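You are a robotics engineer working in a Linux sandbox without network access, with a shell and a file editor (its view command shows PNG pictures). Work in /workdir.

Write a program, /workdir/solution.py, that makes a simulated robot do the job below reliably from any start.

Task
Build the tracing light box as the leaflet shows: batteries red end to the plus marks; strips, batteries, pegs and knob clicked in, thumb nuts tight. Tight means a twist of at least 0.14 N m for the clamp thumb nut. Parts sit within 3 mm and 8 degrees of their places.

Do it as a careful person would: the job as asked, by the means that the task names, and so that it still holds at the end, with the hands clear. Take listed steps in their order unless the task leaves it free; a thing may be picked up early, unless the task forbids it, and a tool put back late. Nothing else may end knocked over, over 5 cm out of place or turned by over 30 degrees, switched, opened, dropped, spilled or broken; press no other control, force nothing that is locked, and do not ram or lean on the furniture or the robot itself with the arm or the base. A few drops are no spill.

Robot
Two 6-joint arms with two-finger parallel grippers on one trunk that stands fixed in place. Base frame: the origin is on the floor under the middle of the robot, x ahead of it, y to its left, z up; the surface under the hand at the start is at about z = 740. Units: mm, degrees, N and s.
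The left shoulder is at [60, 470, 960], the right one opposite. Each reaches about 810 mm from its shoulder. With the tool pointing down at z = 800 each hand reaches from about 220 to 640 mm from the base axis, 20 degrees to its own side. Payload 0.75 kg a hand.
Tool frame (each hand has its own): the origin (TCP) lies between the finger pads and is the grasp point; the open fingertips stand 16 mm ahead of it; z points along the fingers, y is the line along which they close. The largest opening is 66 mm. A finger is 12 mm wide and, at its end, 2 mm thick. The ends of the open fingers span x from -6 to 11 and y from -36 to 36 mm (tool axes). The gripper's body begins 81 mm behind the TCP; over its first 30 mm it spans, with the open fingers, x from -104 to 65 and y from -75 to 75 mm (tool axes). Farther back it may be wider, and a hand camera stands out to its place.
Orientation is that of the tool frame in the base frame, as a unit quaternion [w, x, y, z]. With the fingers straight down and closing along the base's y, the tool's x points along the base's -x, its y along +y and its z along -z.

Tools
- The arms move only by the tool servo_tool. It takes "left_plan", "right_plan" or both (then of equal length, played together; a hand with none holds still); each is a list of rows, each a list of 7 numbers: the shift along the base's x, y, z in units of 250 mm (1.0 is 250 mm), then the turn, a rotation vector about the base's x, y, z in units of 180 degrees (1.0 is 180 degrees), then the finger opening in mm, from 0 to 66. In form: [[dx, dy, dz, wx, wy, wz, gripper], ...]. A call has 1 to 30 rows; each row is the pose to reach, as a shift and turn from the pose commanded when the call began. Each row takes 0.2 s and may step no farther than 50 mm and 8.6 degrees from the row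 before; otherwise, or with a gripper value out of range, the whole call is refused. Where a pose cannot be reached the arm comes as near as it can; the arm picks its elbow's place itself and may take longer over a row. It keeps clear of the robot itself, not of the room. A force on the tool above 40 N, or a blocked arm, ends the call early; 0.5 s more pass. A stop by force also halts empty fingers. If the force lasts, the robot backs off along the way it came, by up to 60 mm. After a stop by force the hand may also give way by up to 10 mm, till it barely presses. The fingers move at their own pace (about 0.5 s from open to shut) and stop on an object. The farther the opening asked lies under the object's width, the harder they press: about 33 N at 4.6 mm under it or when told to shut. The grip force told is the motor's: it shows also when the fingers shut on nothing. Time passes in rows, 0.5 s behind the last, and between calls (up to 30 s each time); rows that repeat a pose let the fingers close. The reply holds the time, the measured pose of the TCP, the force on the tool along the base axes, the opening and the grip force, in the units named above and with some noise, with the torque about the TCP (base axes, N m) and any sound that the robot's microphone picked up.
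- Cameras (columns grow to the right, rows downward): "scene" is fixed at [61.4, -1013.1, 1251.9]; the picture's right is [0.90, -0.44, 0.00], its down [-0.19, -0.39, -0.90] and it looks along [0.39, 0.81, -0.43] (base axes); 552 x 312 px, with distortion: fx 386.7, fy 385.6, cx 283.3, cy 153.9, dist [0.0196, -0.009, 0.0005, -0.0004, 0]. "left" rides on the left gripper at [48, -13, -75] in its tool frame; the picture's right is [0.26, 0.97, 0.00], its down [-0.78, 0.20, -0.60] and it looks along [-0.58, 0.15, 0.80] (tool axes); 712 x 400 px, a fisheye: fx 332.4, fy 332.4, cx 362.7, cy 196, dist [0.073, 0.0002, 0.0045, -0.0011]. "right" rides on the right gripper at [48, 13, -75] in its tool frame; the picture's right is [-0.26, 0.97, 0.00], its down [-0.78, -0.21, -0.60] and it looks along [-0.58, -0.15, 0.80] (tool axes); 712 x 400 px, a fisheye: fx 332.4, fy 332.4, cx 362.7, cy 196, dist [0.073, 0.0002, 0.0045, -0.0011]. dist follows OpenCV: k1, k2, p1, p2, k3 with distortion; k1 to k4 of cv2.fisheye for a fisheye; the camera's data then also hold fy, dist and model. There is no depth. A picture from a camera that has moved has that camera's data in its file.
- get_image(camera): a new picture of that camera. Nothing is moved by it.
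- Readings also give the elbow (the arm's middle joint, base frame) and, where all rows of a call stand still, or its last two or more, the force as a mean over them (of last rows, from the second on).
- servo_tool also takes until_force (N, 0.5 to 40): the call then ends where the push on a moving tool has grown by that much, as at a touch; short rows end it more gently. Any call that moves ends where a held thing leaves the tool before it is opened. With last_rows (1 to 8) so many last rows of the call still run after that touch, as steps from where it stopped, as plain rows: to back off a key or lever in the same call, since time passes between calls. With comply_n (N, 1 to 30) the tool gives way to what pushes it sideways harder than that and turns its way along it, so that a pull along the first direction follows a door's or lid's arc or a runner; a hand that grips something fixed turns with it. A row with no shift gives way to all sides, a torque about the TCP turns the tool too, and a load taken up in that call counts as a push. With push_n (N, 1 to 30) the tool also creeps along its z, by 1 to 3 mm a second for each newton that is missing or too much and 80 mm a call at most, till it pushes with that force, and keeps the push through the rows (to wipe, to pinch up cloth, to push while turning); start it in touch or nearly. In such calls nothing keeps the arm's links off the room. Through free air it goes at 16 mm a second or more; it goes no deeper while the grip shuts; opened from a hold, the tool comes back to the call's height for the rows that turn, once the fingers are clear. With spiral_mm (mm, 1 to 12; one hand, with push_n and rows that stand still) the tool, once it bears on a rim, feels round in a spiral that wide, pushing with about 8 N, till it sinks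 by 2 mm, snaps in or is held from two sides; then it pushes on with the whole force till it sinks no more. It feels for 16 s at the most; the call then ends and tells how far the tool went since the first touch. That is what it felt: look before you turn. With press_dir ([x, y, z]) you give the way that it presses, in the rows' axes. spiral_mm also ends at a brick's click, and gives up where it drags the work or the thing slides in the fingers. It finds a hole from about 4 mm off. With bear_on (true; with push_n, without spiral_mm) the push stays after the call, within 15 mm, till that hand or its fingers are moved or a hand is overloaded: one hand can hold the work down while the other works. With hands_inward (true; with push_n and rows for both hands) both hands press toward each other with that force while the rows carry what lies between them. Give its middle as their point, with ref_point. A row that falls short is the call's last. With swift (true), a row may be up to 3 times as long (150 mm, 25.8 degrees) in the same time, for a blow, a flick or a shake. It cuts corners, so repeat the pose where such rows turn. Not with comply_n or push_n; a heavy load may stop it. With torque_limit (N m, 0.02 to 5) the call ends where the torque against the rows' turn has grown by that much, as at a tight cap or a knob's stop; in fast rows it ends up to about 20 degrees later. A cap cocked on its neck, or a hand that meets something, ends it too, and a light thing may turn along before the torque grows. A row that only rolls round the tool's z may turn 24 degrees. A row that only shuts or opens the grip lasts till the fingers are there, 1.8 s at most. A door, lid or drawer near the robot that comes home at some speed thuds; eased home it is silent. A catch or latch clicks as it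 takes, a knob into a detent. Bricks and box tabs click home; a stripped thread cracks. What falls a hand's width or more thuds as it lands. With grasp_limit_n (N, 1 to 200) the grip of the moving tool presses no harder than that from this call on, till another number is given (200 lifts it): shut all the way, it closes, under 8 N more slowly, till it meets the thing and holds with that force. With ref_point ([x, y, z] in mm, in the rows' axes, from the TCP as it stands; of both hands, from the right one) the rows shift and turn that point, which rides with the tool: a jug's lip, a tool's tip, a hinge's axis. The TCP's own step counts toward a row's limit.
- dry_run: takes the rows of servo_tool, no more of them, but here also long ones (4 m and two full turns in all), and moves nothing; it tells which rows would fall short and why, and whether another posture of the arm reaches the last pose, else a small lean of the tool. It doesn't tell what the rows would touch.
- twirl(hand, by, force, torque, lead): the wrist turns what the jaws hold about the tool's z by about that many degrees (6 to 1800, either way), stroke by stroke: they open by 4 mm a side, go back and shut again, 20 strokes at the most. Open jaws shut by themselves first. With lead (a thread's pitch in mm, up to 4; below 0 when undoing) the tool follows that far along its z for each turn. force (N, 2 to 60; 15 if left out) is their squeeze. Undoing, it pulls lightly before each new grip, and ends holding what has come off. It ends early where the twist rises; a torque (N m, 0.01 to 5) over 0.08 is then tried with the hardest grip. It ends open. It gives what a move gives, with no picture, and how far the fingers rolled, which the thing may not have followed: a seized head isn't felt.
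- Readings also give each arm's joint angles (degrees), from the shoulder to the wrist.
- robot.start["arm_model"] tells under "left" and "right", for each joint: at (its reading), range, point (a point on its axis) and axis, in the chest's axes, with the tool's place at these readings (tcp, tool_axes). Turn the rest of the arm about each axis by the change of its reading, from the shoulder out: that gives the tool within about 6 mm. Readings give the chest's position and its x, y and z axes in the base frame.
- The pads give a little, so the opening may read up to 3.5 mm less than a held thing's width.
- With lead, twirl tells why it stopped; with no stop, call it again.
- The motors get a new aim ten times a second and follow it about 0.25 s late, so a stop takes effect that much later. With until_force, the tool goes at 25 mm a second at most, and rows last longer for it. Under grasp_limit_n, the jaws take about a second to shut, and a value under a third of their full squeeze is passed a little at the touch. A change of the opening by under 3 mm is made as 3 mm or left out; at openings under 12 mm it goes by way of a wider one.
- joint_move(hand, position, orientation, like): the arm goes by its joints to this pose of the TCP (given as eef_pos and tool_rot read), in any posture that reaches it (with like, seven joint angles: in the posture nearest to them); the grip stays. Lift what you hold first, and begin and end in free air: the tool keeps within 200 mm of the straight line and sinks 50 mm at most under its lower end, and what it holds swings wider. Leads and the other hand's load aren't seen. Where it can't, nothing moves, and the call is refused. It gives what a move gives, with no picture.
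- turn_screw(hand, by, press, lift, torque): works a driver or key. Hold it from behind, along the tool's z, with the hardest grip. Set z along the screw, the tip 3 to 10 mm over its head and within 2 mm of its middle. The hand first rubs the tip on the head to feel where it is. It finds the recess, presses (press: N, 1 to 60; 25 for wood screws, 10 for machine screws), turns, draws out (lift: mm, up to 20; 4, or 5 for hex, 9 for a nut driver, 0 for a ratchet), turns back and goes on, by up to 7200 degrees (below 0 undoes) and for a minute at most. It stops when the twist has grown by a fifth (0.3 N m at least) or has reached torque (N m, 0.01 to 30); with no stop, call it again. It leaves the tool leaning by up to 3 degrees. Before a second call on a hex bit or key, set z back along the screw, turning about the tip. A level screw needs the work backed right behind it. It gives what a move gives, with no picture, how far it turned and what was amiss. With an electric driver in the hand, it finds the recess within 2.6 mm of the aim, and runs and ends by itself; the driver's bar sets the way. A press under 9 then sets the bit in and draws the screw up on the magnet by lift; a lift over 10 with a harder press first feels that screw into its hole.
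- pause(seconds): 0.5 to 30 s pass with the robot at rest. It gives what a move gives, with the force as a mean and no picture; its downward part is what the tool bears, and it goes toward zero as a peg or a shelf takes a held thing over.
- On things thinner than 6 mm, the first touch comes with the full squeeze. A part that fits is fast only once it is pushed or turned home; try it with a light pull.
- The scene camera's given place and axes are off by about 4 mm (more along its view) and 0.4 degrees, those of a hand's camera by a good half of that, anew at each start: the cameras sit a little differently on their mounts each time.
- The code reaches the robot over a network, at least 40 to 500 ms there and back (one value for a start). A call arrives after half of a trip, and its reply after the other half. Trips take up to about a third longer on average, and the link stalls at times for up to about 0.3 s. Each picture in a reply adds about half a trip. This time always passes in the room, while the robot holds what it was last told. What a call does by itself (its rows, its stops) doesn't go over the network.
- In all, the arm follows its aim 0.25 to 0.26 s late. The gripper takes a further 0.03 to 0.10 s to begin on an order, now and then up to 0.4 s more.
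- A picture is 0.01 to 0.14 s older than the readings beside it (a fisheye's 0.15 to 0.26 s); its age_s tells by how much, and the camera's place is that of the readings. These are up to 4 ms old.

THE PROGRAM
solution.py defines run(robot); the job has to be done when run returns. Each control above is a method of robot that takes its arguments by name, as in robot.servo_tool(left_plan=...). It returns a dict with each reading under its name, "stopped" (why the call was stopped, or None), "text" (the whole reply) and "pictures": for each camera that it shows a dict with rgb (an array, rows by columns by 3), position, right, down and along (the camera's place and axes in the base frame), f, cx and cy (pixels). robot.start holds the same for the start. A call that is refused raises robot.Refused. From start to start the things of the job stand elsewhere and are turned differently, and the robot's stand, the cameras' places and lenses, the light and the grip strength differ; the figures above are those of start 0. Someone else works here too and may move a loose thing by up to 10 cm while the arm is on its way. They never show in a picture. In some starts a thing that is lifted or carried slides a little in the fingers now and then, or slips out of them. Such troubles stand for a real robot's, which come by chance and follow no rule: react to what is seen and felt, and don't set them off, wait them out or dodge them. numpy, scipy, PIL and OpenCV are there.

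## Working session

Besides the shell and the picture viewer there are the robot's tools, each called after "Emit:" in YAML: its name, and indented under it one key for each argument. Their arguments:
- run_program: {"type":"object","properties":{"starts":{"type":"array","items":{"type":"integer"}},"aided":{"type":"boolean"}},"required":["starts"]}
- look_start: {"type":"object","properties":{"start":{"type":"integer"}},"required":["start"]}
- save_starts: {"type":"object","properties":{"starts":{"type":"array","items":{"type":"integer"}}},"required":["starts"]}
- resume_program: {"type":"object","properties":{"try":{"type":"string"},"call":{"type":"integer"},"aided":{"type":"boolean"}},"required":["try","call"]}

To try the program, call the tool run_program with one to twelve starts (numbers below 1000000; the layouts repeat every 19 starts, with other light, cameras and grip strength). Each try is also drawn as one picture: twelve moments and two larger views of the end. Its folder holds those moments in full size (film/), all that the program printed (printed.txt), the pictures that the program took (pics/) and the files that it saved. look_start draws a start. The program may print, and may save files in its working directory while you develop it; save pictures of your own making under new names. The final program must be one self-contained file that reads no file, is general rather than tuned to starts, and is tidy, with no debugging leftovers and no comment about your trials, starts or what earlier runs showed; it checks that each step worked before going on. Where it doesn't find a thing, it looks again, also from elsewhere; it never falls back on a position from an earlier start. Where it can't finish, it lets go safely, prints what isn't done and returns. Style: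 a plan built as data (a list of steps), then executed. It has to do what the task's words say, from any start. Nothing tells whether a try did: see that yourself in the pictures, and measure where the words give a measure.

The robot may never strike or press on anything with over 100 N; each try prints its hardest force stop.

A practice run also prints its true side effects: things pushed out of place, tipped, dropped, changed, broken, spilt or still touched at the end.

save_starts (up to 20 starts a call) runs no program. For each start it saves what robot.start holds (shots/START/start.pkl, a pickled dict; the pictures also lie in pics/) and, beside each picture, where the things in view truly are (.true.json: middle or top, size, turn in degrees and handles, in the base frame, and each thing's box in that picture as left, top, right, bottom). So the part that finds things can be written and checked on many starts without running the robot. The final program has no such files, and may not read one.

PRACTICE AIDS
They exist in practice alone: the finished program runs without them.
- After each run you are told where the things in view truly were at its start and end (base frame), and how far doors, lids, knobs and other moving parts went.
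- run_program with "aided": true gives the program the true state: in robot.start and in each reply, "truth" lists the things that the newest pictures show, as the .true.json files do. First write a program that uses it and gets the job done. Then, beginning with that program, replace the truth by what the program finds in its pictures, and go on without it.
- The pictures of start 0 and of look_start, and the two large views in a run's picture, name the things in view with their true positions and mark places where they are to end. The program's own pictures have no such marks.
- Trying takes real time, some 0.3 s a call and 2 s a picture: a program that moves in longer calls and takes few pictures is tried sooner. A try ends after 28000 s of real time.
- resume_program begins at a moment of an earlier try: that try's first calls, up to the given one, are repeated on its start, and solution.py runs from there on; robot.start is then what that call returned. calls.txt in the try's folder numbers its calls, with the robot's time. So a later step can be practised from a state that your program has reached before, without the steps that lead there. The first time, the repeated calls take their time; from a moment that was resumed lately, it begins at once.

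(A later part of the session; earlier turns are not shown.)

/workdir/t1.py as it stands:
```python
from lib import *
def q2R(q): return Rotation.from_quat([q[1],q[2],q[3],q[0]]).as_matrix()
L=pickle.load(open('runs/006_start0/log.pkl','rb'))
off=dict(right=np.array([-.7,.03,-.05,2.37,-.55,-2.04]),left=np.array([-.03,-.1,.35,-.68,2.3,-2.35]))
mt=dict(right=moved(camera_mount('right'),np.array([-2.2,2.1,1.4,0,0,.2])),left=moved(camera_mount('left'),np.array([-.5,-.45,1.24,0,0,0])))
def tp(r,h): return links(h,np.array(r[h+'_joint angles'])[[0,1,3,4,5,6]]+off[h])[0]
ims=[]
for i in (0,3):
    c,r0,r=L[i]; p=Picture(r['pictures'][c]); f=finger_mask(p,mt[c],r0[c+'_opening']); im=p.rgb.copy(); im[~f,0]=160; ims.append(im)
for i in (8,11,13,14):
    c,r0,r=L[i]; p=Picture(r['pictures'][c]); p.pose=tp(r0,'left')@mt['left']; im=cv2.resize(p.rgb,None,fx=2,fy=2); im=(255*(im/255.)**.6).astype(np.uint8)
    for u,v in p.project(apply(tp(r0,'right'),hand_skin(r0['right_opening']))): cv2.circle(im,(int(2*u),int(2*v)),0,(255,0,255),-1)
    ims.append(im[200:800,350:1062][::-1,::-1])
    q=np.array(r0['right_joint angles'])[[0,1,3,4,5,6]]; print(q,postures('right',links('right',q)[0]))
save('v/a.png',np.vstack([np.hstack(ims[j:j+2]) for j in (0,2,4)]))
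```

```bash
cd /workdir && cat src/k_world.py src/l_hands.py
```

```text
# ----------------------------------------------------------------------------------------------
# Looking
# ----------------------------------------------------------------------------------------------

SURVEY = dict(left=[(70, 290), (-185, 290), (-185, 90), (80, 70)],
              right=[(-185, -100), (-185, -300), (-185, -490), (60, -480), (90, -310), (90, -130)])
SECOND_SURVEY = dict(left=[(160, 420), (-60, 440), (-230, 420), (-60, 200), (-230, 190), (-60, 0), (140, 170)],
                     right=[(140, -30), (-60, -150), (-230, 0), (-230, -200), (-230, -400), (-60, -380), (-60, -580), (170, -560), (170, -380), (150, -220)])
STOCK = [{"panel": 1}, {"scale bar": 1}, {"peg bar": 1}, {"battery": 4}, {"strip": 5}, {"nut": 4},
         {"flat peg": 2, "round peg": 1}, {"knob": 1}]
SURE = 0.9    # the worth above which a part counts as found


class Bench:
    """The two arms, and what is known of the things before them."""

    def __init__(self, robot):
        self.robot, self.calibration, self.things = robot, Calibration(), []
        self.leaflet = pose((140, -20, TABLE_LEVEL), rot(Y, LEAFLET_LEAN))
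        self.arms = {side: Arm(robot, self.calibration, side) for side in SIDE}
        self.landmark, self.in_landmark, self.heights, self.duds = BOARD, [], HEIGHTS, []
        self.home = self.begun = self.last_move = None

    def bodies(self, *but):
        held = {arm.held: arm.tool @ arm.hold for arm in self.arms.values() if arm.held}
        return [(thing.shape, held.get(thing, thing.pose)) for thing in self.things if thing not in but]

    def renew_landmark(self):
        """The large parts that are built in count as part of the board."""
        large = [thing for thing in self.things if thing.built_in and thing.shape.size > 60]
        if large != self.in_landmark:
            self.in_landmark, self.landmark = large, joined([(BOARD, HERE)] + [(thing.shape, thing.pose) for thing in large])
            self.heights = height_map([(self.landmark, HERE)])

    def ground(self, point):
        return self.heights[np.abs(MAP_X - point[0]).argmin(), np.abs(MAP_Y - point[1]).argmin()]

    def photo(self, arm, reply=None):
        """A picture of the arm's camera, with the pose that the calibration gives it."""
        reply = reply or self.robot.get_image(camera=arm.side)
        arm.listen(reply)
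        picture = Picture(reply["pictures"][arm.side])
        picture.reading = arm.side, arm.joints, arm.told
        first = Calibration.FIRST[arm.side] + 12
        own = np.eye(42)[first:first + 6]
        spread = own @ self.calibration.spread @ own.T
        if arm.held is None and arm.opening > 60 and np.trace(spread[:3, :3]) > 0.03:
            found = finger_step(picture, self.calibration.mount(arm.side), arm.opening, spread + np.diag([0.1] * 3 + [1e-4] * 3))
            if found:
                self.calibration.learn(own, *found)
        picture.free = finger_mask(picture, self.calibration.mount(arm.side), arm.opening)
        picture.pose = self.calibration.camera(*picture.reading)
        return picture

    def register(self, picture):
        """Fits the board in the picture and learns from that; tells whether it fitted."""
        views = [(picture, self.bodies(*self.in_landmark))]
        slopes = self.calibration.board_slopes(*picture.reading)
        spread = slopes @ self.calibration.spread @ slopes.T
        ahead = picture.on_level(picture.centre - (0, 90), 0)
        sway = max(norm(picture.project(apply(moved(HERE, step), ahead)) - picture.project(ahead))
                   for step in np.linalg.cholesky(spread + 1e-9 * np.eye(6)).T)
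        if sway > 6:
            rough = fit_body(views, self.landmark, HERE, spread, (40, 20), None, 100)
            picture.pose = inv(rough.pose) @ picture.pose
            fit = fit_body(views, self.landmark, HERE, spread / 9, (12, 6, 3), GRID, 60)
            fit.pose = rough.pose @ fit.pose
        else:
            fit = fit_body(views, self.landmark, HERE, spread, (int(6 + 3 * sway), 3), GRID, 12)
        picture.match = fit.match
        if fit.match < 0.3 or fit.count < 60:
            picture.pose = self.calibration.camera(*picture.reading)
            return False
        seen = inv(fit.pose) @ self.calibration.camera(*picture.reading)
        self.calibration.learn(slopes, gap(HERE, fit.pose), fit.information / 3)
        picture.pose = seen
        return True

    def look(self, arm):
        picture = self.photo(arm)
        self.register(picture)
        return picture

    def find_board(self):
        pictures = [self.photo(arm, self.robot.start) for arm in self.arms.values()]
        board = rough_board(pictures)
        self.calibration.base = inv(board) @ self.calibration.base
        self.calibration.spread[36:, 36:] = np.diag(np.array([15, 15, 5, 0.05, 0.05, 3.0]) ** 2)
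        for picture in pictures:
            picture.pose = self.calibration.camera(*picture.reading)
            self.register(picture)
        return pictures

    def surroundings(self, but=None):
        return [(BOARD, HERE), (TABLE, HERE), (LEAFLET, self.leaflet), (TRUNK, self.calibration.base_pose())] + self.bodies(but)

    def room(self, scene, tools, opening, load=None, within=25.0):
        """How near the hand, and the points it carries, come to the scene at these tool poses."""
        return min(min(hand_room(scene, tool, opening, within),
                       within if load is None else scene.distance(apply(tool, load), within).min()) for tool in tools)

    def outward(self, arm, point):
        return heading(point - apply(self.calibration.base_pose(), shoulder(arm.side)))

    def raised(self, arm, joints, by):
        """Joint angles with the hand that much higher, and drawn in as far as the arm needs for that."""
        tool = arm.tool_at(joints)
        inward = -rot(Z, self.outward(arm, tool[:3, 3])) @ X
        options = (arm.solve(shifted(tool, by * Z + back * inward)) for back in (0, 8, 20, 40, 70, -25, -60))
        return next((found for found in options if found is not None), joints)

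    def travel(self, arm, joints, jaws=None):
        """Takes the hand to these joint angles through free air."""
        if not arm.anchored:
            arm.anchor()
        scene = Scene(self.surroundings(arm.held))
        load = None if arm.held is None else apply(arm.hold, arm.held.shape.skin)
        width = max(arm.opening, jaws or 0)
        ends = [arm.exact_joints(), joints]
        needed = min(14, self.room(scene, map(arm.tool_at, ends), width, load) - 2)
        top = max(arm.tool_at(end)[2, 3] for end in ends)
        best = (-np.inf, None)
        for rise in (None, 0, 35, 80, 140):
            over = [] if rise is None else [self.raised(arm, end, top + rise - arm.tool_at(end)[2, 3]) for end in ends]
            room = self.room(scene, map(arm.tool_at, arm.sweep(over + [joints], 22)), width, load)
            best = max(best, (room, over), key=lambda option: option[0])
            if room >= needed:
                break
        return arm.follow(arm.sweep(best[1] + [joints], 36 if arm.held is None else 28), jaws)

    def park(self, arm):
        joints = arm.solve(self.calibration.base_pose() @ pose((330, -430 * SIDE[arm.side], 990), DOWN))
        if np.abs(joints - arm.joints).max() > 6:
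            self.travel(arm, joints)

    def viewpoint(self, arm, point, distance, swing=0):
        """Joint angles from which the arm's camera sees a point clear of the fingers, steeply from above."""
        scene, mount = Scene(self.surroundings(arm.held)), self.calibration.mount(arm.side)
        aim = apply(mount, distance * unit((0, -0.28, 1)))
        for tilt, less in itertools.product((-12, -4, 4, 12, 20, 30, 40), (1, 0.5)):
            axes = rot(Z, self.outward(arm, point)) @ rot(Y, -tilt) @ rot(Z, swing * less) @ DOWN
            tool = pose(point - axes @ aim, axes)
            joints = arm.solve(tool)
            if joints is not None and self.room(scene, [tool], OPEN) > 18:
                return joints
        return None

    def survey(self, round_trip):
        pictures = []
        for side, places in round_trip.items():
            arm = self.arms[side]
            self.make_way(arm)
            for place in places:
                joints = self.viewpoint(arm, np.r_[place, 0.0], 245)
                if joints is not None:
                    self.travel(arm, joints, OPEN)
                    pictures.append(self.look(arm))
        return pictures

    def make_way(self, arm):
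        for other in self.arms.values():
            if other is not arm:
                self.park(other)

    def free_cells(self):
        ahead, aside = np.moveaxis((MAP - self.leaflet[:2, 3]) @ rot(Z, heading(self.leaflet[:, 0]))[:2, :2], -1, 0)
        return (ahead < -4) | (np.abs(aside) > 212 + 0.5 * ahead)

    def missing(self):
        """For each group of like kinds, how many of each have not been found."""
        names = [thing.name for thing in self.things]
        groups = [{name: count - names.count(name) for name, count in group.items() if count > names.count(name)} for group in STOCK]
        return [group for group in groups if group]

    def take_stock(self, pictures):
        """Finds what is missing; places where a closer look showed nothing come last."""
        allowed = self.free_cells()
        for duds in (self.duds, [])[not self.duds:]:
            for wanted in self.missing():
                near = [np.linalg.norm(MAP - dud.pose[:2, 3], axis=2) < 15 for dud in duds if dud.name in wanted]
                self.things += search(wanted, pictures, [(BOARD, HERE)] + self.bodies(), self.heights, allowed & ~np.any(near, axis=0))
# ----------------------------------------------------------------------------------------------
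# Taking, carrying and putting down
# ----------------------------------------------------------------------------------------------

def turned_spread(axes, deviations):
    """The covariance of a step whose deviations are given along these axes."""
    both = np.kron(np.eye(2), axes[:3, :3])
    return both @ np.diag(np.square(deviations)) @ both.T


def nearest_twin(kind, T, like):
    return max(twins(kind, T), key=lambda twin: np.trace(twin[:3, :3].T @ like[:3, :3]))


class Hands(Bench):

    def refit(self, thing, pictures):
        """Fits a loose part afresh in close pictures, in whichever way it lies; tells whether it is there."""
        views, kind = [(picture, [(BOARD, HERE)] + self.bodies(thing)) for picture in pictures], thing.kind
        flat = on_flat_ground(kind, thing.pose)
        spread = lying_spread(2.5, 0.6 if flat else 2.5, 1.5 if flat else 5, 3 if kind.shape.size > 20 else 8)
        fit = fit_part(kind, views, thing.pose, spread, (16, 7, 3))
        accounts = [(worth_of(kind, fit, views) + 0.03, fit)]
        if len(kind.rests) > 1 and (kind.shape.size < 20 or accounts[0][0] < 1.25):
            points = apply(fit.pose, kind.shape.skin)
            spot = np.r_[(points.min(0) + points.max(0))[:2] / 2, level(fit.pose[:3, 3]) if flat else points[:, 2].min()]
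            accounts += identify(kind, spot, heading(fit.pose[:, 0]), views)
        thing.worth, fit = best_of(accounts)
        thing.ambiguous = any(worth > thing.worth - 0.06 and angle(other.pose[:3, 2], fit.pose[:3, 2]) > 35 for worth, other in accounts)
        if thing.worth > 0.7:
            thing.pose = nearest_twin(kind, fit.pose, thing.pose)
        trace("refit", thing, pictures[-1])
        return thing.worth > 0.7

    def refit_held(self, arm):
        """Looks how the part sits in the fingers, and gives its pose."""
        picture = self.look(arm)
        tool = picture.pose @ inv(self.calibration.mount(arm.side))
        views, kind = [(picture, [(BOARD, HERE)] + self.bodies(arm.held))], arm.held.kind
        fit = fit_body(views, kind.shape, tool @ arm.hold, turned_spread(tool, (1.2, 0.3, 1.2, 0.4, 3, 0.6)), (14, 6, 3), None, 40)
        slid = fit_part(kind, views, tool @ arm.hold, turned_spread(tool, (4, 0.5, 4, 1, 10, 1.5)), (30, 12, 5, 3), 40, 0.2)
        if slid.match > fit.match + 0.08:
            fit = slid
        trace("held", arm, fit, picture, fit is slid)
        if fit.match > 0.25:
            arm.hold = inv(tool) @ fit.pose
        return tool @ arm.hold

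    def reach_for(self, arm, tool, jaws=None):
        joints = arm.solve(tool, 0)
        if joints is None:
            raise Trouble("a place is out of reach")
        if not (self.travel(arm, joints, jaws) or self.travel(arm, joints, jaws)):
            raise Trouble("the way is blocked")

    def relocate(self, thing, pictures, within):
        """Looks for a part near where it was, however it may lie now; tells whether it is there."""
        allowed = self.free_cells() & (np.linalg.norm(MAP - thing.pose[:2, 3], axis=2) < within)
        found = search({thing.name: 1}, pictures, [(BOARD, HERE)] + self.bodies(thing), self.heights, allowed)
        if found:
            thing.pose = found[0].pose
        trace("relocate", thing, pictures[-1], bool(found))
        return bool(found) and self.refit(thing, pictures)

    def sight(self, thing, arm):
        """Makes sure of how a part lies that the arm's camera faces; in doubt it looks from other sides too."""
        pictures = [self.look(arm)]
        there = self.refit(thing, pictures) or self.relocate(thing, pictures, 130)
        for swing in (75, -75, 150):
            if there and thing.worth > 1.0 and not thing.ambiguous:
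                break
            joints = self.viewpoint(arm, thing.pose[:3, 3], 150 if there else 230, swing)
            if joints is not None:
                self.travel(arm, joints, OPEN)
                pictures.append(self.look(arm))
                there = self.refit(thing, pictures) or self.relocate(thing, pictures, 130)
        if not there:
            self.things.remove(thing)
            self.duds.append(thing)
            raise Trouble(f"the {thing.name} is not where it was")

    def take(self, thing, move):
        """Takes a part as planned, unless a close look shows that it lies otherwise; tells which."""
        arm, planned = move.arm, thing.pose
        aim = inv(planned) @ move.start @ move.grip
        self.make_way(arm)
        self.reach_for(arm, shifted(planned @ aim, HOVER * way_out(planned @ aim)), OPEN)
        self.sight(thing, arm)
        tool, change = thing.pose @ aim, gap(planned, thing.pose)
        if norm(change[:3]) > 6 or norm(change[3:]) > 10 or arm.solve(tool, 1) is None:
            return False
        if norm(gap(arm.tool, tool)[:3]) > HOVER + 12:
            self.reach_for(arm, shifted(tool, HOVER * way_out(tool)), OPEN)
        self.last_move = move
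        for _ in range(3):
            arm.glide(shifted(tool, 12 * way_out(tool)), 10, move.jaws[0])
            arm.glide(tool, 6)
            if norm(arm.miss(tool)) > 1.8:
                arm.glide(tool, 6)
            if norm(arm.miss(tool)) < 2.6:
                break
        trace("miss", arm.miss(tool))
        arm.set_jaws(0)
        twist = norm(turn_vector(tool @ inv(move.grip) @ inv(nearest_twin(thing.kind, thing.pose, move.start))))
        if not move.width - 4.5 < arm.opening < move.width + 2 + 0.15 * twist:
            arm.set_jaws(max(move.jaws[0], arm.opening + 5))
            thing.setbacks += 1
            raise Trouble(f"the fingers missed the {thing.name}")
        squared = twist < 8 or arm.opening < move.width + 0.5
        taken = tool @ inv(move.grip) if squared else nearest_twin(thing.kind, thing.pose, move.start)
        arm.held, arm.hold = thing, inv(arm.tool) @ taken
        arm.hold[1, 3] = inv(move.grip)[1, 3]
        arm.glide(shifted(arm.tool, 25 * Z), 10)
        return True

    def let_go(self, arm, jaws):
        """Opens the fingers and draws them up off the part."""
        arm.relax()
        if arm.held:
            arm.held.pose, arm.held = arm.tool @ arm.hold, None
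        arm.set_jaws(jaws)
        self.withdraw(arm)

    def withdraw(self, arm):
        for by in (14, 9, 4):
            if arm.solve(shifted(arm.tool, by * way_out(arm.tool)), -3) is not None:
                arm.glide(shifted(arm.tool, by * way_out(arm.tool)), 7)
                break
        arm.follow(arm.sweep([self.raised(arm, arm.exact_joints(), 30 - by)], 8))
        arm.set_jaws(OPEN)

    def lay(self, move):
        """Lays the held part down on the mat, so that it comes to lie as planned."""
        arm, thing = move.arm, move.arm.held
        self.reach_for(arm, shifted(move.end @ move.grip, 20 * Z))
        self.refit_held(arm)
        tool = move.end @ inv(arm.hold)
        if abs(gap(tool, move.end @ move.grip)[5]) > 12 or np.isinf(ease(arm, tool[None], move.width, 1)[0]):
            axes = (move.end @ move.grip @ arm.hold)[:3, :3]
            tool = set_down(thing.kind, move.end[:3, 3], axes) @ inv(arm.hold)
        tool[2, 3] += max(0.4 - floor_room(tool, move.width), 0)
        arm.glide(shifted(tool, -0.8 * Z), 6)
        arm.held, thing.pose = None, move.lying
        opened = shifted(tool, (move.jaws[1] - move.width) / 2 * upper_finger(tool))
        arm.glide(opened, 6, move.jaws[1])
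        if askew(thing.kind, move.end) > 5:
            arm.glide(shifted(opened, 16 * unit(-tool[:3, 2] * (1, 1, 0.3))), 4)
        self.withdraw(arm)
        self.sight(thing, arm)

    def fetch(self, thing, target):
        """Takes a part so that it can be brought to its place, laying it down on the way if need be."""
        laid = 0
        for _ in range(9):
            move = next_move(self.arms.values(), thing, target, self.surroundings(thing), laid < 2)
            trace("move", thing, move)
            if move is None and not self.unblock(thing):
                break
            if move and self.take(thing, move):
                if move.lying is None:
                    return move
                self.lay(move)
                laid += 1
        thing.setbacks += 1
        raise Trouble(f"the {thing.name} cannot be taken")

    def move_aside(self, thing):
        """Lays a part on a free spot of the mat; tells whether there is a way to."""
        for _ in range(3):
            move = detour(self.arms.values(), thing, None, self.surroundings(thing))
            trace("move", thing, move)
            if move is None:
                return False
            if self.take(thing, move):
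                self.lay(move)
                return True
        return False

    def unblock(self, thing):
        """Takes away a loose part that lies close beside this one; tells whether there was one."""
        outline = apply(thing.pose, thing.shape.skin)
        gaps = {other: Scene([(other.shape, other.pose)]).distance(outline, 30).min()
                for other in self.things if other is not thing and not other.built_in and other.shape.size < 60}
        return any(self.move_aside(other) for other in sorted(gaps, key=gaps.get) if gaps[other] < 22)

    def put_aside(self, arm):
        """Lays the held part on a free spot of the mat, just as it is held."""
        thing, others = arm.held, self.surroundings(arm.held)
        self.travel(arm, self.raised(arm, arm.exact_joints(), 25))
        held, scene = self.refit_held(arm), Scene([(FITTINGS, HERE)] + others[2:])
        poses = np.array([set_down(thing.kind, spot, rot(Z, turn) @ held[:3, :3])
                          for spot in free_spots([(FITTINGS, HERE)] + others[2:]) for turn in np.arange(0, 360, 20)])
        crowded = np.array([10 * ramp(scene.distance(apply(T, thing.shape.skin[::3]), 15).min(), 15, 0) for T in poses])
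        tools = poses @ inv(arm.hold)
        tools[:, 2, 3] += np.maximum(1.5 - floor_room(tools, arm.opening + 12), 0)
        tool = best_tool([arm], tools, arm.opening + 12, others, 20 * Z, crowded + tools[:, 2, 3] / 5)[1]
        self.reach_for(arm, shifted(tool, 20 * Z))
        arm.glide(tool, 6)
        self.let_go(arm, arm.opening + 12)

    def recover(self, thing):
        """Frees the hands after a trouble, and looks where the part has got to."""
        for arm in self.arms.values():
            if arm.held and arm.opening > EMPTY:
                self.put_aside(arm)
            elif arm.held:
                below = (arm.tool @ arm.hold)[:3, 3]
                arm.held.pose = shifted(set_down(arm.held.kind, below, arm.held.kind.rests[0][0]), self.ground(below) * Z)
                arm.held = None
            if arm.jaws < OPEN:
                self.let_go(arm, arm.jaws or (arm.opening + 7) * (arm.opening > EMPTY))
        self.calibration.board_moved(1.5, 0.3)
        if thing in self.things:
            point = thing.pose[:3, 3]
            for arm in sorted(self.arms.values(), key=lambda arm: -arm.leeway(pose(point, DOWN))[1]):
                joints = self.viewpoint(arm, point, 190)
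                if joints is not None:
                    self.make_way(arm)
                    self.travel(arm, joints, OPEN)
                    return self.sight(thing, arm)

    def choose(self, name, target):
        """The loose part of a kind that is best taken next; if none is known, it is looked for."""
        for round_trip in (SECOND_SURVEY, SURVEY, None):
            self.duds += [thing for thing in self.things if thing.setbacks > 2 and not thing.built_in]
            self.things = [thing for thing in self.things if thing not in self.duds]
            loose = [thing for thing in self.things if thing.name == name and not thing.built_in]
            if loose or round_trip is None:
                break
            self.take_stock(self.survey(round_trip))
            trace("stock", self)
        if not loose:
            raise Trouble(f"no {name} can be found")

        def effort(thing):
            move = direct_move(self.arms.values(), thing, target, self.surroundings(thing))
            return (move.cost if move else 20) + 6 * ramp(thing.worth, 1.1, 0.6) + 25 * thing.setbacks - 20 * (thing is self.begun)
        self.begun = loose[0] if len(loose) == 1 else min(loose, key=effort)
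        return self.begun
```

```bash
cd /workdir && cat src/m_seat.py src/n_nuts.py src/p_plan.py
```

```text
# ----------------------------------------------------------------------------------------------
# Building parts in
# ----------------------------------------------------------------------------------------------

@dataclass
class Seat:
    """Heights of a part above its place."""
    entry: float      # where it first meets its guides
    guided: float     # where they surely hold it
    rest: float       # where it stays until it is pressed home
    clicks: bool = False


SEATS = {"battery": Seat(14.6, 6.5, 3.4, True), "strip": Seat(8.3, 4.0, 1.2, True), "panel": Seat(17.9, 4.0, 0),
         "scale bar": Seat(13.9, 4.0, 0), "peg bar": Seat(13.9, 4.0, 0), "nut": Seat(6.0, 8.0, 4.0),
         "round peg": Seat(6.7, 5.0, 2.5, True), "flat peg": Seat(6.7, 5.0, 2.5, True), "knob": Seat(10.0, 6.0, 1.2, True)}


def astray(kind, T, place):
    """How far a part is beside its place, how far its highest point is above where it belongs, and its turn."""
    step = gap(place, nearest_twin(kind, T, place))
    if kind.round:
        step[3:] -= place[:3, 2] * (step[3:] @ place[:3, 2])
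    offsets = step[:3] + np.cross(np.radians(step[3:]), kind.shape.skin @ place[:3, :3].T)
    return norm(step[:2]), offsets[:, 2].max(), norm(step[3:])


def in_guides(thing, T, place):
    beside, above, turn = astray(thing.kind, T, place)
    return beside < (1.6 if thing.name == "nut" else 2.5) and above < SEATS[thing.name].guided + 0.5 and turn < (10 if thing.shape.size < 20 else 6)


def finger_tools(point):
    """Tool poses in which the lowest edge of the shut fingers' end lies on a point."""
    turns = [rot(Z, azimuth) @ rot(Y, -tilt) @ DOWN @ rot(Z, roll) for tilt, azimuth, roll
             in itertools.product(np.arange(0, 58, 4), np.arange(0, 360, 10), (0, 90, 180, 270))]
    return np.array([pose(point - axes @ (TIP - (4.8, 2.1, 0) * np.clip(axes[2] / 0.1, -1, 1)), axes) for axes in turns])


class Fitter(Hands):

    def feel_in(self, arm, place):
        """Lowers the held part into its guides, rocking it where it meets them."""
        seat, tool = SEATS[arm.held.name], place @ inv(arm.hold)
        if hand_room(Scene(self.surroundings(arm.held)), shifted(tool, seat.rest * Z), arm.opening, 4) < -2.5:
            raise Trouble(f"the {arm.held.name} has slid too far in the fingers")
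        arm.glide(shifted(tool, (seat.entry + 2.5) * Z), 6)
        height, rocked = seat.entry + 2, 0
        while rocked < 3 and not arm.clicked:
            aim = shifted(tool, max(height - 5, seat.rest - 2.5) * Z)
            arm.glide(aim, 3)
            before, height = height, -arm.miss(tool)[2]
            if height > seat.rest + 1.2 and before - height < 2.8 or arm.held.name == "nut":
                arm.rock(shifted(tool, max(height - 4.5, seat.rest - 2.5) * Z), 3.0, 24)
                height, rocked = -arm.miss(tool)[2], rocked + 1
            trace("feel", arm, tool, rocked)
            if height < seat.rest + 1.2 or rocked and height < seat.guided:
                break

    def push(self, arm, tool, point, forces, radius, lowest):
        """Presses down harder and harder until a click is heard, or the hand is that far above the tool pose."""
        for force in forces:
            height = -arm.miss(tool)[2]
            if arm.clicked or height < lowest or not arm.rock(shifted(tool, height * Z), radius, 12, force, point):
                break
            trace("push", arm, tool, force)
        self.calibration.board_moved(0.5, 0.1)

    def insert(self, arm, place):
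        """Brings the held part into its guides, and pushes it home as far as the grip allows."""
        thing, seat = arm.held, SEATS[arm.held.name]
        self.reach_for(arm, shifted(place, (seat.entry + 8) * Z) @ inv(arm.hold))
        for _ in range(5):
            self.refit_held(arm)
            arm.clicked = False
            self.feel_in(arm, place)
            self.calibration.board_moved(0.3, 0.05)
            if seat.clicks and thing.shape.size < 20:
                self.push(arm, place @ inv(arm.hold), place[:3, 3], (7,), 1.5, seat.rest + 0.5)
            if arm.clicked or in_guides(thing, self.refit_held(arm), place):
                if seat.clicks:
                    self.push(arm, place @ inv(arm.hold), place[:3, 3], (9, 14, 19), 1.0, -0.8)
                thing.clicked = arm.clicked
                return
            trace("astray", astray(thing.kind, arm.tool @ arm.hold, place))
            arm.glide(shifted(arm.tool, max(seat.entry + 7 - gap(place, arm.tool @ arm.hold)[2], 5) * Z), 5)
        raise Trouble(f"the {thing.name} does not go into its place")

    def inspect(self, thing, place, arm):
        """Looks whether a part that has been let go sits in its guides."""
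        picture, seat = self.look(arm), SEATS[thing.name]
        views = [(picture, [(BOARD, HERE)] + self.bodies(thing))]
        guess = shifted(place, (0 if thing.clicked else seat.rest) * Z)
        fits = [fit_body(views, thing.shape, T, lying_spread(1.2, 2, lean, lean), (14, 6, 3), None, 40)
                for T, lean in ((guess, min(60 / thing.shape.size, 3)), (thing.pose, 4))]
        fit = fits[fits[1].match > fits[0].match + 0.05]
        thing.pose, thing.worth = fit.pose, worth_of(thing.kind, fit, views)
        thing.clicked |= seat.clicks and arm.clicked
        trace("inspect", thing, picture, astray(thing.kind, fit.pose, place), fit.match)
        if not (thing.clicked or thing.worth > 0.6 and in_guides(thing, fit.pose, place)):
            raise Trouble(f"the {thing.name} does not sit in its place")

    def press_home(self, thing, place):
        """Presses on a part with the shut fingers until it clicks."""
        point = np.r_[place[:2, 3], apply(place, thing.shape.skin)[:, 2].max() + SEATS[thing.name].rest]
        arm, tool = best_tool(self.arms.values(), finger_tools(point), 0, self.surroundings(thing), 14 * Z)
        self.make_way(arm)
        self.reach_for(arm, shifted(tool, 14 * Z), 0)
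        self.look(arm)
        arm.clicked = False
        for _ in range(4):
            arm.glide(shifted(tool, 5 * Z), 5)
            arm.glide(shifted(tool, -1.5 * Z), 3)
            if norm(arm.miss(tool)[:2]) < 1.4:
                break
        self.push(arm, tool, point, (9, 15, 21, 27, 33), 1.5, -SEATS[thing.name].rest - 2.5)
        self.let_go(arm, 0)
        self.inspect(thing, place, arm)

    def set_in(self, thing, place):
        """Brings a part to its place."""
        if not (thing.clicked or in_guides(thing, thing.pose, place) and thing.balks % 2 == 0):
            move = self.fetch(thing, place)
            self.insert(move.arm, move.end)
            self.let_go(move.arm, move.jaws[1])
            self.inspect(thing, place, move.arm)

    def click_in(self, thing, place):
        self.set_in(thing, place)
        for _ in range(3):
            if not thing.clicked:
                self.press_home(thing, place)
        if not thing.clicked:
            thing.balks += 1
            raise Trouble(f"the {thing.name} does not click in")
# ----------------------------------------------------------------------------------------------
# Turning the thumb nuts, and sliding the board
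# ----------------------------------------------------------------------------------------------

PITCH, NUT_JAWS, TIGHT = 1.0, 33.0, 0.2
HANDY_DISTANCE = 465.0


def nut_tool(centre, tilt, azimuth):
    """The tool pose that has the fingertips on the knurled rim of an upright nut."""
    axes = rot(Z, azimuth) @ rot(Y, -tilt) @ DOWN
    return pose(centre + (4.8 * np.sin(np.radians(abs(tilt))) - 2.0) * Z - axes @ TIP, axes)


def widest_stroke(arms, centre, others):
    """The arm, the tool's tilt and the first and last azimuth of the longest clockwise turn about a nut."""
    scene, best = Scene(others), (0, None)
    for arm, tilt in itertools.product(arms, np.arange(0, 51, 5)):
        azimuths = np.arange(-240, 241, 6)
        tools = np.array([nut_tool(centre, tilt, azimuth) for azimuth in azimuths])
        joints, leeway = arm.leeway(tools)
        fine = (leeway > 9) & (np.abs(np.diff(joints, axis=0, prepend=joints[:1])).max(1) < 20)
        if fine.sum() * 6 - tilt > best[0]:
            fine[fine] = [hand_room(scene, tool, NUT_JAWS, 3) > 0.6 for tool in tools[fine]]
            runs, count = ndimage.label(fine)
            for run in (azimuths[runs == k + 1] for k in range(count)):
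                cut = max(np.ptp(run) - 240, 0) / 2
                best = max(best, (np.ptp(run) - 2 * cut - tilt, (arm, tilt, run[-1] - cut, run[0] + cut)), key=lambda entry: entry[0])
    if best[1] is None:
        raise Trouble("there is no room to turn the nut")
    return best[1]


class Builder(Fitter):

    def start_thread(self, arm, centre):
        """Gives the held nut its first turn, bearing down on it lightly."""
        tool, scene, path = shifted(arm.tool, -2.5 * Z), Scene(self.surroundings(arm.held)), []
        for turn in np.arange(0, -181, -7):
            joints = arm.solve(swung(tool, centre, turn), 2)
            above = arm.solve(shifted(swung(tool, centre, turn), 18 * Z), 2)
            if joints is None or above is None or hand_room(scene, swung(arm.tool, centre, turn), NUT_JAWS, 3) < 0:
                break
            path.append(joints)
        trace("first turn", 7 * len(path))
        if path:
            arm.follow(path)

    def stroke(self, arm, centre, tilt, first, last):
        """Grips the nut, turns it, opens and goes back; tells whether it was too tight for that."""
        count = int((first - last) / 16) + 2
        shares = np.r_[0, (eased(count) + np.arange(1, count + 1) / count) / 2]
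        path = arm.leeway(np.array([nut_tool(centre, tilt, first + (last - first) * u) for u in shares]))[0]
        there, back = arm.leading(path[1:], path[0])[0], arm.leading(path[-2::-1], path[-1])[0]
        jaws = [0] * (count + 2) + [NUT_JAWS] * (count + 2)
        if arm.send([arm.command] + there + [there[-1]] * 2 + back + [back[-1]], jaws, swift=True, torque_limit=TIGHT):
            return False
        arm.set_jaws(NUT_JAWS)
        arm.follow(path[np.abs(path - arm.joints).sum(1).argmin()::-1].repeat(2, axis=0))
        return True

    def nut_height(self, arm, thing, place):
        """How far above its place the arm's camera sees a nut."""
        self.calibration.board_moved(0.7, 0.15)
        picture = self.look(arm)
        views = [(picture, [(BOARD, HERE)] + self.bodies(thing))]
        fit = fit_body(views, thing.shape, shifted(place, (thing.pose - place)[2, 3] * Z), lying_spread(0.3, 2, 0.5, 0.1), (14, 6, 3))
        thing.pose, thing.worth = fit.pose, worth_of(thing.kind, fit, views)
        trace("nut", thing, picture, fit.match)
        if thing.worth < 0.5:
            raise Trouble("the nut has come off its stud")
        return fit.pose[2, 3] - place[2, 3]

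    def tighten(self, thing, place):
        """Turns a nut down its stud until it sits on the bar and resists."""
        centre, height = place[:3, 3], gap(place, thing.pose)[2]
        arm, tilt, first, last = widest_stroke(self.arms.values(), centre + 0.5 * Z, self.surroundings(thing))
        trace("strokes", arm.side, tilt, first, last)
        self.make_way(arm)
        self.reach_for(arm, shifted(nut_tool(centre + height * Z, tilt, first), 18 * Z), NUT_JAWS)
        height = entered = self.nut_height(arm, thing, place)
        arm.glide(nut_tool(centre + height * Z, tilt, first), 6)
        turn, resisted, seated = (first - last) / 360, 0, 0.0
        for count in itertools.count(1):
            held_back = self.stroke(arm, centre + max(height, 0.3) * Z, tilt, first, last)
            height = max(height - PITCH * turn, 0)
            thing.pose = shifted(place, height * Z)
            if held_back or count % 3 == 0 or 0 < height < 1:
                height = self.nut_height(arm, thing, place)
            trace("stroke", arm, held_back)
            if height < 1.0:
                resisted, seated = resisted + held_back, seated + turn
            if resisted == 2 or seated > 4:
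                return self.let_go(arm, NUT_JAWS)
            if count * turn > 13 or count * turn > 3 and height > max(entered - 1, 4):
                thing.balks += height > 4
                raise Trouble("the nut does not go down its stud")

    def screw_on(self, thing, place):
        if not in_guides(thing, thing.pose, place) or thing.balks % 2 and gap(place, thing.pose)[2] > 4:
            move = self.fetch(thing, place)
            self.insert(move.arm, move.end)
            self.start_thread(move.arm, place[:3, 3])
            self.let_go(move.arm, move.jaws[1])
            self.inspect(thing, place, move.arm)
        self.tighten(thing, place)

    def slide_board(self, distance):
        """Slides the board by its rack until the box stands this far ahead of the robot."""
        before = self.calibration.base_pose()
        shift = before[:3, 0] * (distance - inv(before)[0, 3]) * (1, 1, 0)
        ys, turns = np.arange(-66, 67, 6), [rot(Z, yaw) @ rot(Y, tilt) @ DOWN for yaw in (90, -90) for tilt in np.arange(-40, 41, 5)]
        tools = np.array([pose((RACK_X, y, 1.6 + 4.8 * abs(axes[2, 0])) - axes @ TIP, axes) for y in ys for axes in turns])
        arm, tool = best_tool(self.arms.values(), tools, 32, self.surroundings(), shift, np.repeat(np.abs(ys + 40) / 25, len(turns)))
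        self.make_way(arm)
        self.reach_for(arm, shifted(tool, 22 * Z), 32)
        self.look(arm)
        arm.glide(tool, 6)
        arm.set_jaws(0)
        start, end, force = arm.tool, shifted(tool, shift), 14.0
        for _ in range(24):
            left = arm.miss(end) * (1, 1, 0)
            if left @ unit(shift) < 8 or not 15 < arm.opening < 23:
                break
            way = unit(left + 20 * unit(shift))
            aim = shifted(end, 10 * way - left)
            joints = arm.leeway(aim)[0]
            arm.send([arm.leading([joints], arm.joints)[0][0] + arm.bend(joints, force * way + 6 * Z, apply(aim, TIP))] * 4)
            force = np.clip(force + 0.5 * (6 - (left - arm.miss(end)) @ way), 4, 30)
            trace("slide", arm, end, force)
        arm.relax()
        self.calibration.state[36:38] -= (apply(arm.tool, TIP) - apply(start, TIP))[:2]
        self.calibration.board_moved(7, 2)
        self.let_go(arm, 32)
        for point in ((-110, -90, 0), (-60, 40, 0)):
            joints = self.viewpoint(arm, np.array(point, float), 230)
            if joints is not None:
                self.travel(arm, joints)
                self.look(arm)
        left_behind = self.calibration.base_pose() @ inv(before)
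        self.leaflet = left_behind @ self.leaflet
        for thing in list(self.things):
            levels = level(apply(thing.pose, thing.shape.skin))
            if levels.max() < 0 and thing.pose[0, 3] > MAT_X[0]:
                thing.pose = left_behind @ thing.pose
            elif levels.min() < 0 and thing.shape.size < 60 and not (thing.pose[0, 3] < RACK_X and level(thing.pose[:3, 3]) == 0):
                self.things.remove(thing)
        trace("board", inv(self.calibration.base_pose())[:3, 3], heading(inv(self.calibration.base_pose())[:, 0]))
        if abs(inv(self.calibration.base_pose())[0, 3] - distance) > 18:
            raise Trouble("the board has not slid far enough")

    def complete_stock(self, pictures):
        for round_trip in (SURVEY, SECOND_SURVEY):
            self.things = [thing for thing in self.things if thing.worth > SURE]
            if self.missing():
                pictures = pictures + self.survey(round_trip)
                self.take_stock(pictures)
        trace("stock", self)

    def get_bearings(self):
        for arm in self.arms.values():
            arm.anchor()
        pictures = self.find_board() + self.survey(SURVEY)
        self.home = inv(self.calibration.base_pose())[0, 3]
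        leaflet = find_leaflet(pictures)
        self.leaflet = self.leaflet if leaflet is None else leaflet
        self.take_stock(pictures)
        trace("stock", self)

    def draw_board_near(self):
        for thing in list(self.things):
            if thing.pose[0, 3] < MAT_X[0] - 3 and MAT_Y[0] - 30 < thing.pose[1, 3] < MAT_Y[1] + 30 and thing.worth > 0.9:
                self.move_aside(thing)
        self.slide_board(HANDY_DISTANCE)
        self.complete_stock([])

    def push_board_back(self):
        self.slide_board(self.home)

    def clear_hands(self):
        for arm in self.arms.values():
            self.park(arm)
# ----------------------------------------------------------------------------------------------
# The plan
# ----------------------------------------------------------------------------------------------

@dataclass
class Step:
    title: str
    action: callable
    part: str = None
    place: np.ndarray = None


PLAN = [
    Step("find the box and the parts", Builder.get_bearings),
    Step("draw the board within easy reach", Builder.draw_board_near),
    *[Step(f"click in battery {k + 1}", Builder.click_in, "battery", pose((x, HOLDERS_Y, 20.4), ROLLED))
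      for k, x in enumerate(HOLDERS_X[::-1])],
    *[Step(f"click in LED strip {k + 1}", Builder.click_in, "strip", pose((0, y, 16.6))) for k, y in enumerate((0, 29, -29, 58, -58))],
    Step("lay on the diffuser panel", Builder.set_in, "panel", pose((0, 0, 31.6))),
    Step("put the scale bar on the near studs", Builder.set_in, "scale bar", pose((-70, 0, 37.5))),
    Step("put the peg bar on the far studs", Builder.set_in, "peg bar", pose((70, 0, 37.5))),
    *[Step(f"screw on thumb nut {k + 1}", Builder.screw_on, "nut", pose((x, y, 47.6))) for k, (x, y) in enumerate(STUDS)],
    Step("click in the round peg", Builder.click_in, "round peg", pose((70, 0, 47.3))),
    *[Step(f"click in flat peg {k + 1}", Builder.click_in, "flat peg", pose((70, y, 47.3))) for k, y in enumerate((40, -40))],
    Step("click on the knob", Builder.click_in, "knob", pose((SHAFT_X, HOLDERS_Y, 24))),
    Step("push the board back", Builder.push_board_back),
    Step("take the hands away", Builder.clear_hands),
]
TRIES = 7


def carry_out(builder, step):
    """Does one step, beginning anew after a trouble; gives the last trouble if it could not be done."""
    trouble = builder.begun = None
    for arm in builder.arms.values():
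        arm.shunned = {}
    for _ in range(TRIES):
        try:
            if trouble:
                builder.recover(builder.begun)
            if step.part is None:
                step.action(builder)
                return None
            thing, builder.last_move = builder.choose(step.part, step.place), None
            step.action(builder, thing, step.place)
            thing.pose, thing.built_in = step.place, True
            builder.renew_landmark()
            return None
        except (Trouble, builder.robot.Refused) as error:
            trace("TROUBLE", error)
            trouble = error
            if builder.last_move:
                shun(builder.last_move.arm, step.part, builder.last_move.grip)
    return trouble


def run(robot):
    builder = Builder(robot)
    for k, step in enumerate(PLAN):
        trouble = carry_out(builder, step)
        if trouble:
            for last in PLAN[-2:]:
                carry_out(builder, last)
            print(f"Stopped, as {trouble}. Not done: " + "; ".join(left.title for left in PLAN[k:-2] or [step]))
            return
    print("The light box is built.")
```

```bash
cd /workdir && cat dev/trace.py dev/off.py build.py dev/ed.py; cat lg py; ls; ls dev; cat /tmp/t1.py
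```

```text
import pickle,os,glob,time as _time,traceback
np.set_printoptions(precision=1,suppress=True,linewidth=200)
PICS=[]; LOG=open('log.txt','w',buffering=1); STATE={}
def said(r): return ' '.join(l for l in r['text'].split('\n') if l and not l.startswith(('left_','right_','chest','time','truth','left joints allow','right joints allow','stops so far')))[:170]
class Rec:
    def __init__(s,robot,offset=0): s.r=robot; s.start=robot.start; s.Refused=robot.Refused; s.n=offset; s.t=robot.start['time']
    def __getattr__(s,n):
        f=getattr(s.r,n)
        def g(**k):
            try: r=f(**k)
            except s.Refused as e: log('REFUSED',n,str(e)[:150]); raise
            s.n+=1; s.t=r.get('time',s.t)
            if n!='get_image' and said(r) or 'heard' in r['text']: log('  >',said(r))
            return r
        return g
def log(*a): r=STATE['robot']; print(f'{r.t:.0f}#{r.n}',*a,file=LOG)
def lie(t): return f'{t.name} {t.pose[:3,3]} t{angle(t.pose[:3,2],Z):.0f} w{t.worth:.2f}'+' AMB'*t.ambiguous
def note(p,name,T,text): p.held=(name,T); p.note=text; return f'p{PICS.index(p) if p in PICS else -1} m{p.match:.2f}'
def trace(what,*a):
    if what in('refit','relocate'): log(what,lie(a[0]),note(a[1],a[0].name,a[0].pose,f'{what} {a[0].worth:.2f}'),*a[2:])
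    elif what=='held':
        arm,fit,p,slid=a; g=gap(arm.hold,inv(p.pose@inv(arm.calibration.mount(arm.side)))@fit.pose); log('held %.2f'%fit.match,g,'SLID'*slid,note(p,arm.held.name,fit.pose,'held %.2f'%fit.match),'o',arm.opening)
    elif what=='move':
        t,m=a; log('move',lie(t),None if m is None else f'{m.arm.side} c{m.cost:.1f} tilt{tilt_of(m.start@m.grip):.0f}/{tilt_of(m.end@m.grip):.0f} w{m.width} j{m.jaws[0]:.0f}/{m.jaws[1]:.0f} tip{apply(m.grip,TIP)}'+('' if m.lying is None else f' LAY{m.lying[:2,3]} lean{askew(t.kind,m.end):.0f}'))
    elif what in('feel','push','slide'): log(what,'%.0f'%a[2],-a[0].miss(a[1]),'F%.0f'%a[0].wrench[2*(what!='slide')],a[0].opening)
    elif what=='inspect': log(what,np.array(a[2]),'w%.2f f%.2f'%(a[0].worth,a[3]),note(a[1],a[0].name,a[0].pose,'insp %.2f'%a[0].worth))
    elif what=='nut': log(what,a[0].pose[:3,3],'w%.2f f%.2f'%(a[0].worth,a[2]),note(a[1],'nut',a[0].pose,'nut'))
    elif what=='stroke':
        if a[1]: log('held back')
    elif what=='astray': log(what,np.array(a[0]))
    elif what=='stock': log(what,'missing',a[0].missing(),'weak',[lie(t) for t in a[0].things if t.worth<.95 and not t.built_in])
    else: log(what,*a)
def keep(b,k):
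    pickle.dump(dict(cal=b.calibration.__dict__,things=[t.__dict__ for t in b.things],duds=[t.__dict__ for t in b.duds],leaflet=b.leaflet,home=b.home,n=b.robot.n,arms={s:dict(command=a.command,jaws=a.jaws,anchored=a.anchored) for s,a in b.arms.items()}),open(f'ck{k}.pkl','wb'))
def restore(b,f):
    d=pickle.load(open(f,'rb')); b.calibration.__dict__.update(d['cal']); b.things=[Thing(**t) for t in d['things']]; b.duds=[Thing(**t) for t in d['duds']]; b.leaflet=d['leaflet']; b.home=d['home']; b.robot.n=d['n']
    for s,a in b.arms.items(): a.__dict__.update(d['arms'][s])
    b.renew_landmark()
_look=Bench.look
def _l(s,arm):
    p=_look(s,arm)
    for q in filter(None,PICS[-45:-30]): q.paints=None
    PICS.append(p); p.time=s.robot.t; p.call=s.robot.n; p.bodies=[(t.name,t.pose) for t in s.things]
    if p.match<.3: log('NOREG p%d %.2f'%(len(PICS)-1,p.match))
    return p
Bench.look=_l
def dump(b):
    os.makedirs('pk',exist_ok=True)
    for i,p in enumerate(PICS):
        if p is not None:
            d=dict(p.__dict__); d['image']=d['paints']=None; d['free']=cv2.imencode('.png',d['free'].astype(np.uint8))[1]; d['rgb']=None; pickle.dump(d,open(f'pk/{i}.pkl','wb')); PICS[i]=None
def run(robot):
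    robot=STATE['robot']=Rec(robot); b=Builder(robot); first=0; out=[]
    if RESUME: first=RESUME[1]; restore(b,glob.glob(f'/workdir/runs/{RESUME[0]}/ck{first}.pkl')[0])
    try:
        for k,step in list(enumerate(PLAN))[first:LAST]:
            keep(b,k); log('=====',k,step.title); t0=robot.t; trouble=carry_out(b,step); dump(b)
            if trouble: print('FAILED',k,step.title,trouble); break
        else: print('done')
    except Exception: log(traceback.format_exc()); print('CRASH',traceback.format_exc()[-300:])
    finally: dump(b)
from lib import *
from types import SimpleNamespace as NS
import glob,os
def trace(*a): pass
import lib; lib.trace=trace
def startbench(s):
    r=pickle.load(open(f'/workdir/shots/{s}/start.pkl','rb')); b=Builder(NS(start=r)); return b,b.find_board()
def rundir(name): return glob.glob(f'/workdir/runs/{name.replace("_","*_start")}')[0]
def pic(name,i):
    D=rundir(name); d=pickle.load(open(f'{D}/pk/{i}.pkl','rb')); d['free']=cv2.imdecode(d['free'],0)>0
    d['rgb']=np.ascontiguousarray(cv2.imread(sorted((f for f in glob.glob(D+'/pics/*.png') if '/000_' not in f),key=lambda f:int(f.split('/')[-1].split('_')[0]))[i])[...,::-1]); return revive(d)
def bench(name,k,i=None):
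    b,_=startbench(0); d=pickle.load(open(f'{rundir(name)}/ck{k}.pkl','rb')); b.calibration.__dict__.update(d['cal']); b.things=[Thing(**t) for t in d['things']]; b.leaflet=d['leaflet']
    if i is not None:
        p=pic(name,i); old=b.things; b.things=[Thing(n,T,1,any(t.built_in and t.name==n and np.allclose(t.pose,T) for t in old)) for n,T in p.bodies]
    b.renew_landmark(); return b
import glob,sys,re
def source(strip=False):
    s='\n\n'.join(open(f).read().rstrip()+'\n' for f in sorted(glob.glob('/workdir/src/*.py')))
    return re.sub(r'(?m)^ *trace\(.*\n','',s) if strip else s
if __name__=='__main__':
    # build.py final | build.py LAST [RUN STEP]
    a=sys.argv[1:]
    if a[0]=='final': s=source(True)
    else:
        s=source()+f'\n\nLAST={a[0]}\nRESUME={(a[1],int(a[2])) if len(a)>2 else None}\n'+open('/workdir/dev/trace.py').read()
        if len(a)>2:
            import pickle; print('resume at call',pickle.load(open(f'/workdir/runs/{a[1]}/ck{a[2]}.pkl','rb'))['n'])
    open('/workdir/solution.py','w').write(s)
    compile(s,'solution.py','exec')
def path(f): return '/workdir/'+(f if '/' in f else 'src/'+f)+('' if f.endswith('.py') else '.py')
def sub(f,a,b):
    f=path(f); s=open(f).read()
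    if a not in s: print('NOT FOUND',f,a[:70]); return
    open(f,'w').write(s.replace(a,b,1))
def between(f,a,z,b):
    f=path(f); s=open(f).read()
    if a not in s: print('NOT FOUND',f,a[:70]); return
    i=s.index(a); j=s.index(z,i+1) if z else len(s); open(f,'w').write(s[:i]+b+s[j:])
#!/bin/bash
# lg RUN_START from_step [to_step]
f=$(ls -d /workdir/runs/${1/_/*_start})/log.txt
awk -v a=$2 -v b=${3:-$2} '/=====/{s=$3} s>=a&&s<=b' $f | sed 's/  */ /g; s/\[ /[/g' | cut -c1-165
#!/bin/sh
PYTHONPATH=$PYTHONPATH:/workdir:/workdir/dev exec python "$@"
C0.pkl
P.json
__pycache__
bak
boxfit.py
build.py
dev
ex.py
fing.py
geo.py
grid.py
kin0.py
kinfit.py
lg
lib.py
mont.py
o1.py
pics
poses.pkl
py
runs
shots
solution.py
src
start0
t1.py
t2.py
tt.py
tt2.py
v
zoom.py
an1.py
an2.py
an3.py
close.py
col.py
dimfit.py
e1.py
e10.py
e11.py
e12.py
e2.py
e3.py
e4.py
e5.py
e6.py
e7.py
e8.py
e9.py
ed.py
harness.py
id1.py
off.py
parts0.py
pv.py
sheet.py
sum.py
t_det.py
t_find.py
t_plan.py
t_reach.py
t_reach2.py
trace.py
tt3.py
z1.py
z2.py
from off import *
np.set_printoptions(precision=1,suppress=True,linewidth=200)
def lie(t): return f'{t.name} {t.pose[:3,3]} t{angle(t.pose[:3,2],Z):.0f} w{t.worth:.2f} {"AMB"*t.ambiguous}'
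def tryit(run,step,ids,reloc=False):
    ps=[pic(run,i) for i in ids]; b=bench(run,step,ids[-1]); n,T=ps[-1].held
    t=min((t for t in b.things if t.name==n),key=lambda t:norm((t.pose-T)[:3,3])); t.pose=T; t0=time.time()
    ok=b.refit(t,ps); print(run,ids,ok,lie(t),'%.1fs'%(time.time()-t0))
    if reloc or not ok: print('   reloc',b.relocate(t,ps,130),lie(t),'%.1fs'%(time.time()-t0))
for i in (51,52,53,58,66,72,76,83): tryit('022_19',9,[i])
for ids in ([77],[77,78,79,80],[105],[106,107],[110],[114,115,116],[118]): tryit('022_26',10,ids)
for ids in ([170],[170,171,172,173],[206],[206,207,208],[211],[212],[224],[231],[177]): tryit('022_23',20 if ids[0]>182 else 19,ids)
for run in ():
    b=bench(run,0); ps=[pic(run,i) for i in range(10)]; b.leaflet=bench(run,1).leaflet; t0=time.time(); b.take_stock(ps); print(run,'%.0fs'%(time.time()-t0),b.missing(),[lie(t) for t in b.things if t.worth<1.1 or t.name in('flat peg',)])
```

```bash
cd /workdir && cat dev/pv.py dev/sum.py; ls tries 2>/dev/null | tail -12; df -h . | tail -1
```

```text
# pv.py mode RUN i... : mode f = full pictures with all bodies, c = close-ups
from off import *
from zoom import *
import sys
mode=sys.argv[1]; ims=[]; todo=[]
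for a in sys.argv[2:]:
    if '_' in a: name=a
    elif '-' in a: lo,hi=map(int,a.split('-')); todo+=[(name,i) for i in range(lo,hi+1)]
    else: todo.append((name,int(a)))
for name,i in todo:
    p=pic(name,i); n,T=getattr(p,'held',(None,None)); own=[(KINDS[n].shape,T)] if n else []
    if mode=='f':
        im=wire(p,own+[(KINDS[m].shape,U) for m,U in p.bodies if not n or m!=n or norm(U[:3,3]-T[:3,3])>25]+[(Shape(BOARD.solids[4:14]),HERE)],1); k=1 if len(todo)<5 else .72; im=cv2.resize(im,None,fx=k,fy=k,interpolation=cv2.INTER_AREA)
    elif n: im=zoom(p,T[:3,3],max(56,2.4*KINDS[n].shape.size),200 if len(todo)>12 else 260,ticks=False,bodies=own)
    else: continue
    cv2.putText(im,f'{name} p{i} {getattr(p,"note","")}',(3,im.shape[0]-6),0,.4,(0,255,255),1); ims.append(im)
tile(ims,min(len(ims),(2 if len(todo)<5 else 3) if mode=='f' else 8 if len(todo)>12 else 6))
# sum.py RUN : troubles and step times
import sys,glob,re
for d in sorted(glob.glob(f'/workdir/runs/{sys.argv[1]}*')):
    L=open(d+'/log.txt').read().split('\n'); out=[]; cur=None; ts=[]
    for l in L:
        m=re.match(r'(\d+)#(\d+) (.*)',l)
        if not m: continue
        t,r=int(m[1]),m[3]
        if r.startswith('====='): cur=r.split()[1]; ts.append((cur,t))
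        elif re.match('TROUBLE|REFUSED|NOREG|astray|Traceback|relocate',r) or 'SLID' in r or ' LAY' in r or r.startswith('  >') and 'snap' not in r and 'twist' not in r and 'torque' not in r:
            k=r[:60] if r[0] in 'TR ' else 'LAY' if ' LAY' in r else 'SLID' if 'SLID' in r else r.split()[0]
            if out and out[-1][:2]==[cur,k]: out[-1][2]+=1
            else: out.append([cur,k,1,t])
    print(d.split('/')[-1],' '.join(f'{a}:{t2-t1}' for (a,t1),(b,t2) in zip(ts,ts[1:]+[('',t)])))
    print('   ',' | '.join(f'{c}@{t} {k.strip()}'+(f' x{n}' if n>1 else '') for c,k,n,t in out)[:int(sys.argv[2]) if len(sys.argv)>2 else 900])
/dev/vda        252G  3.4G   78G   5% /
```

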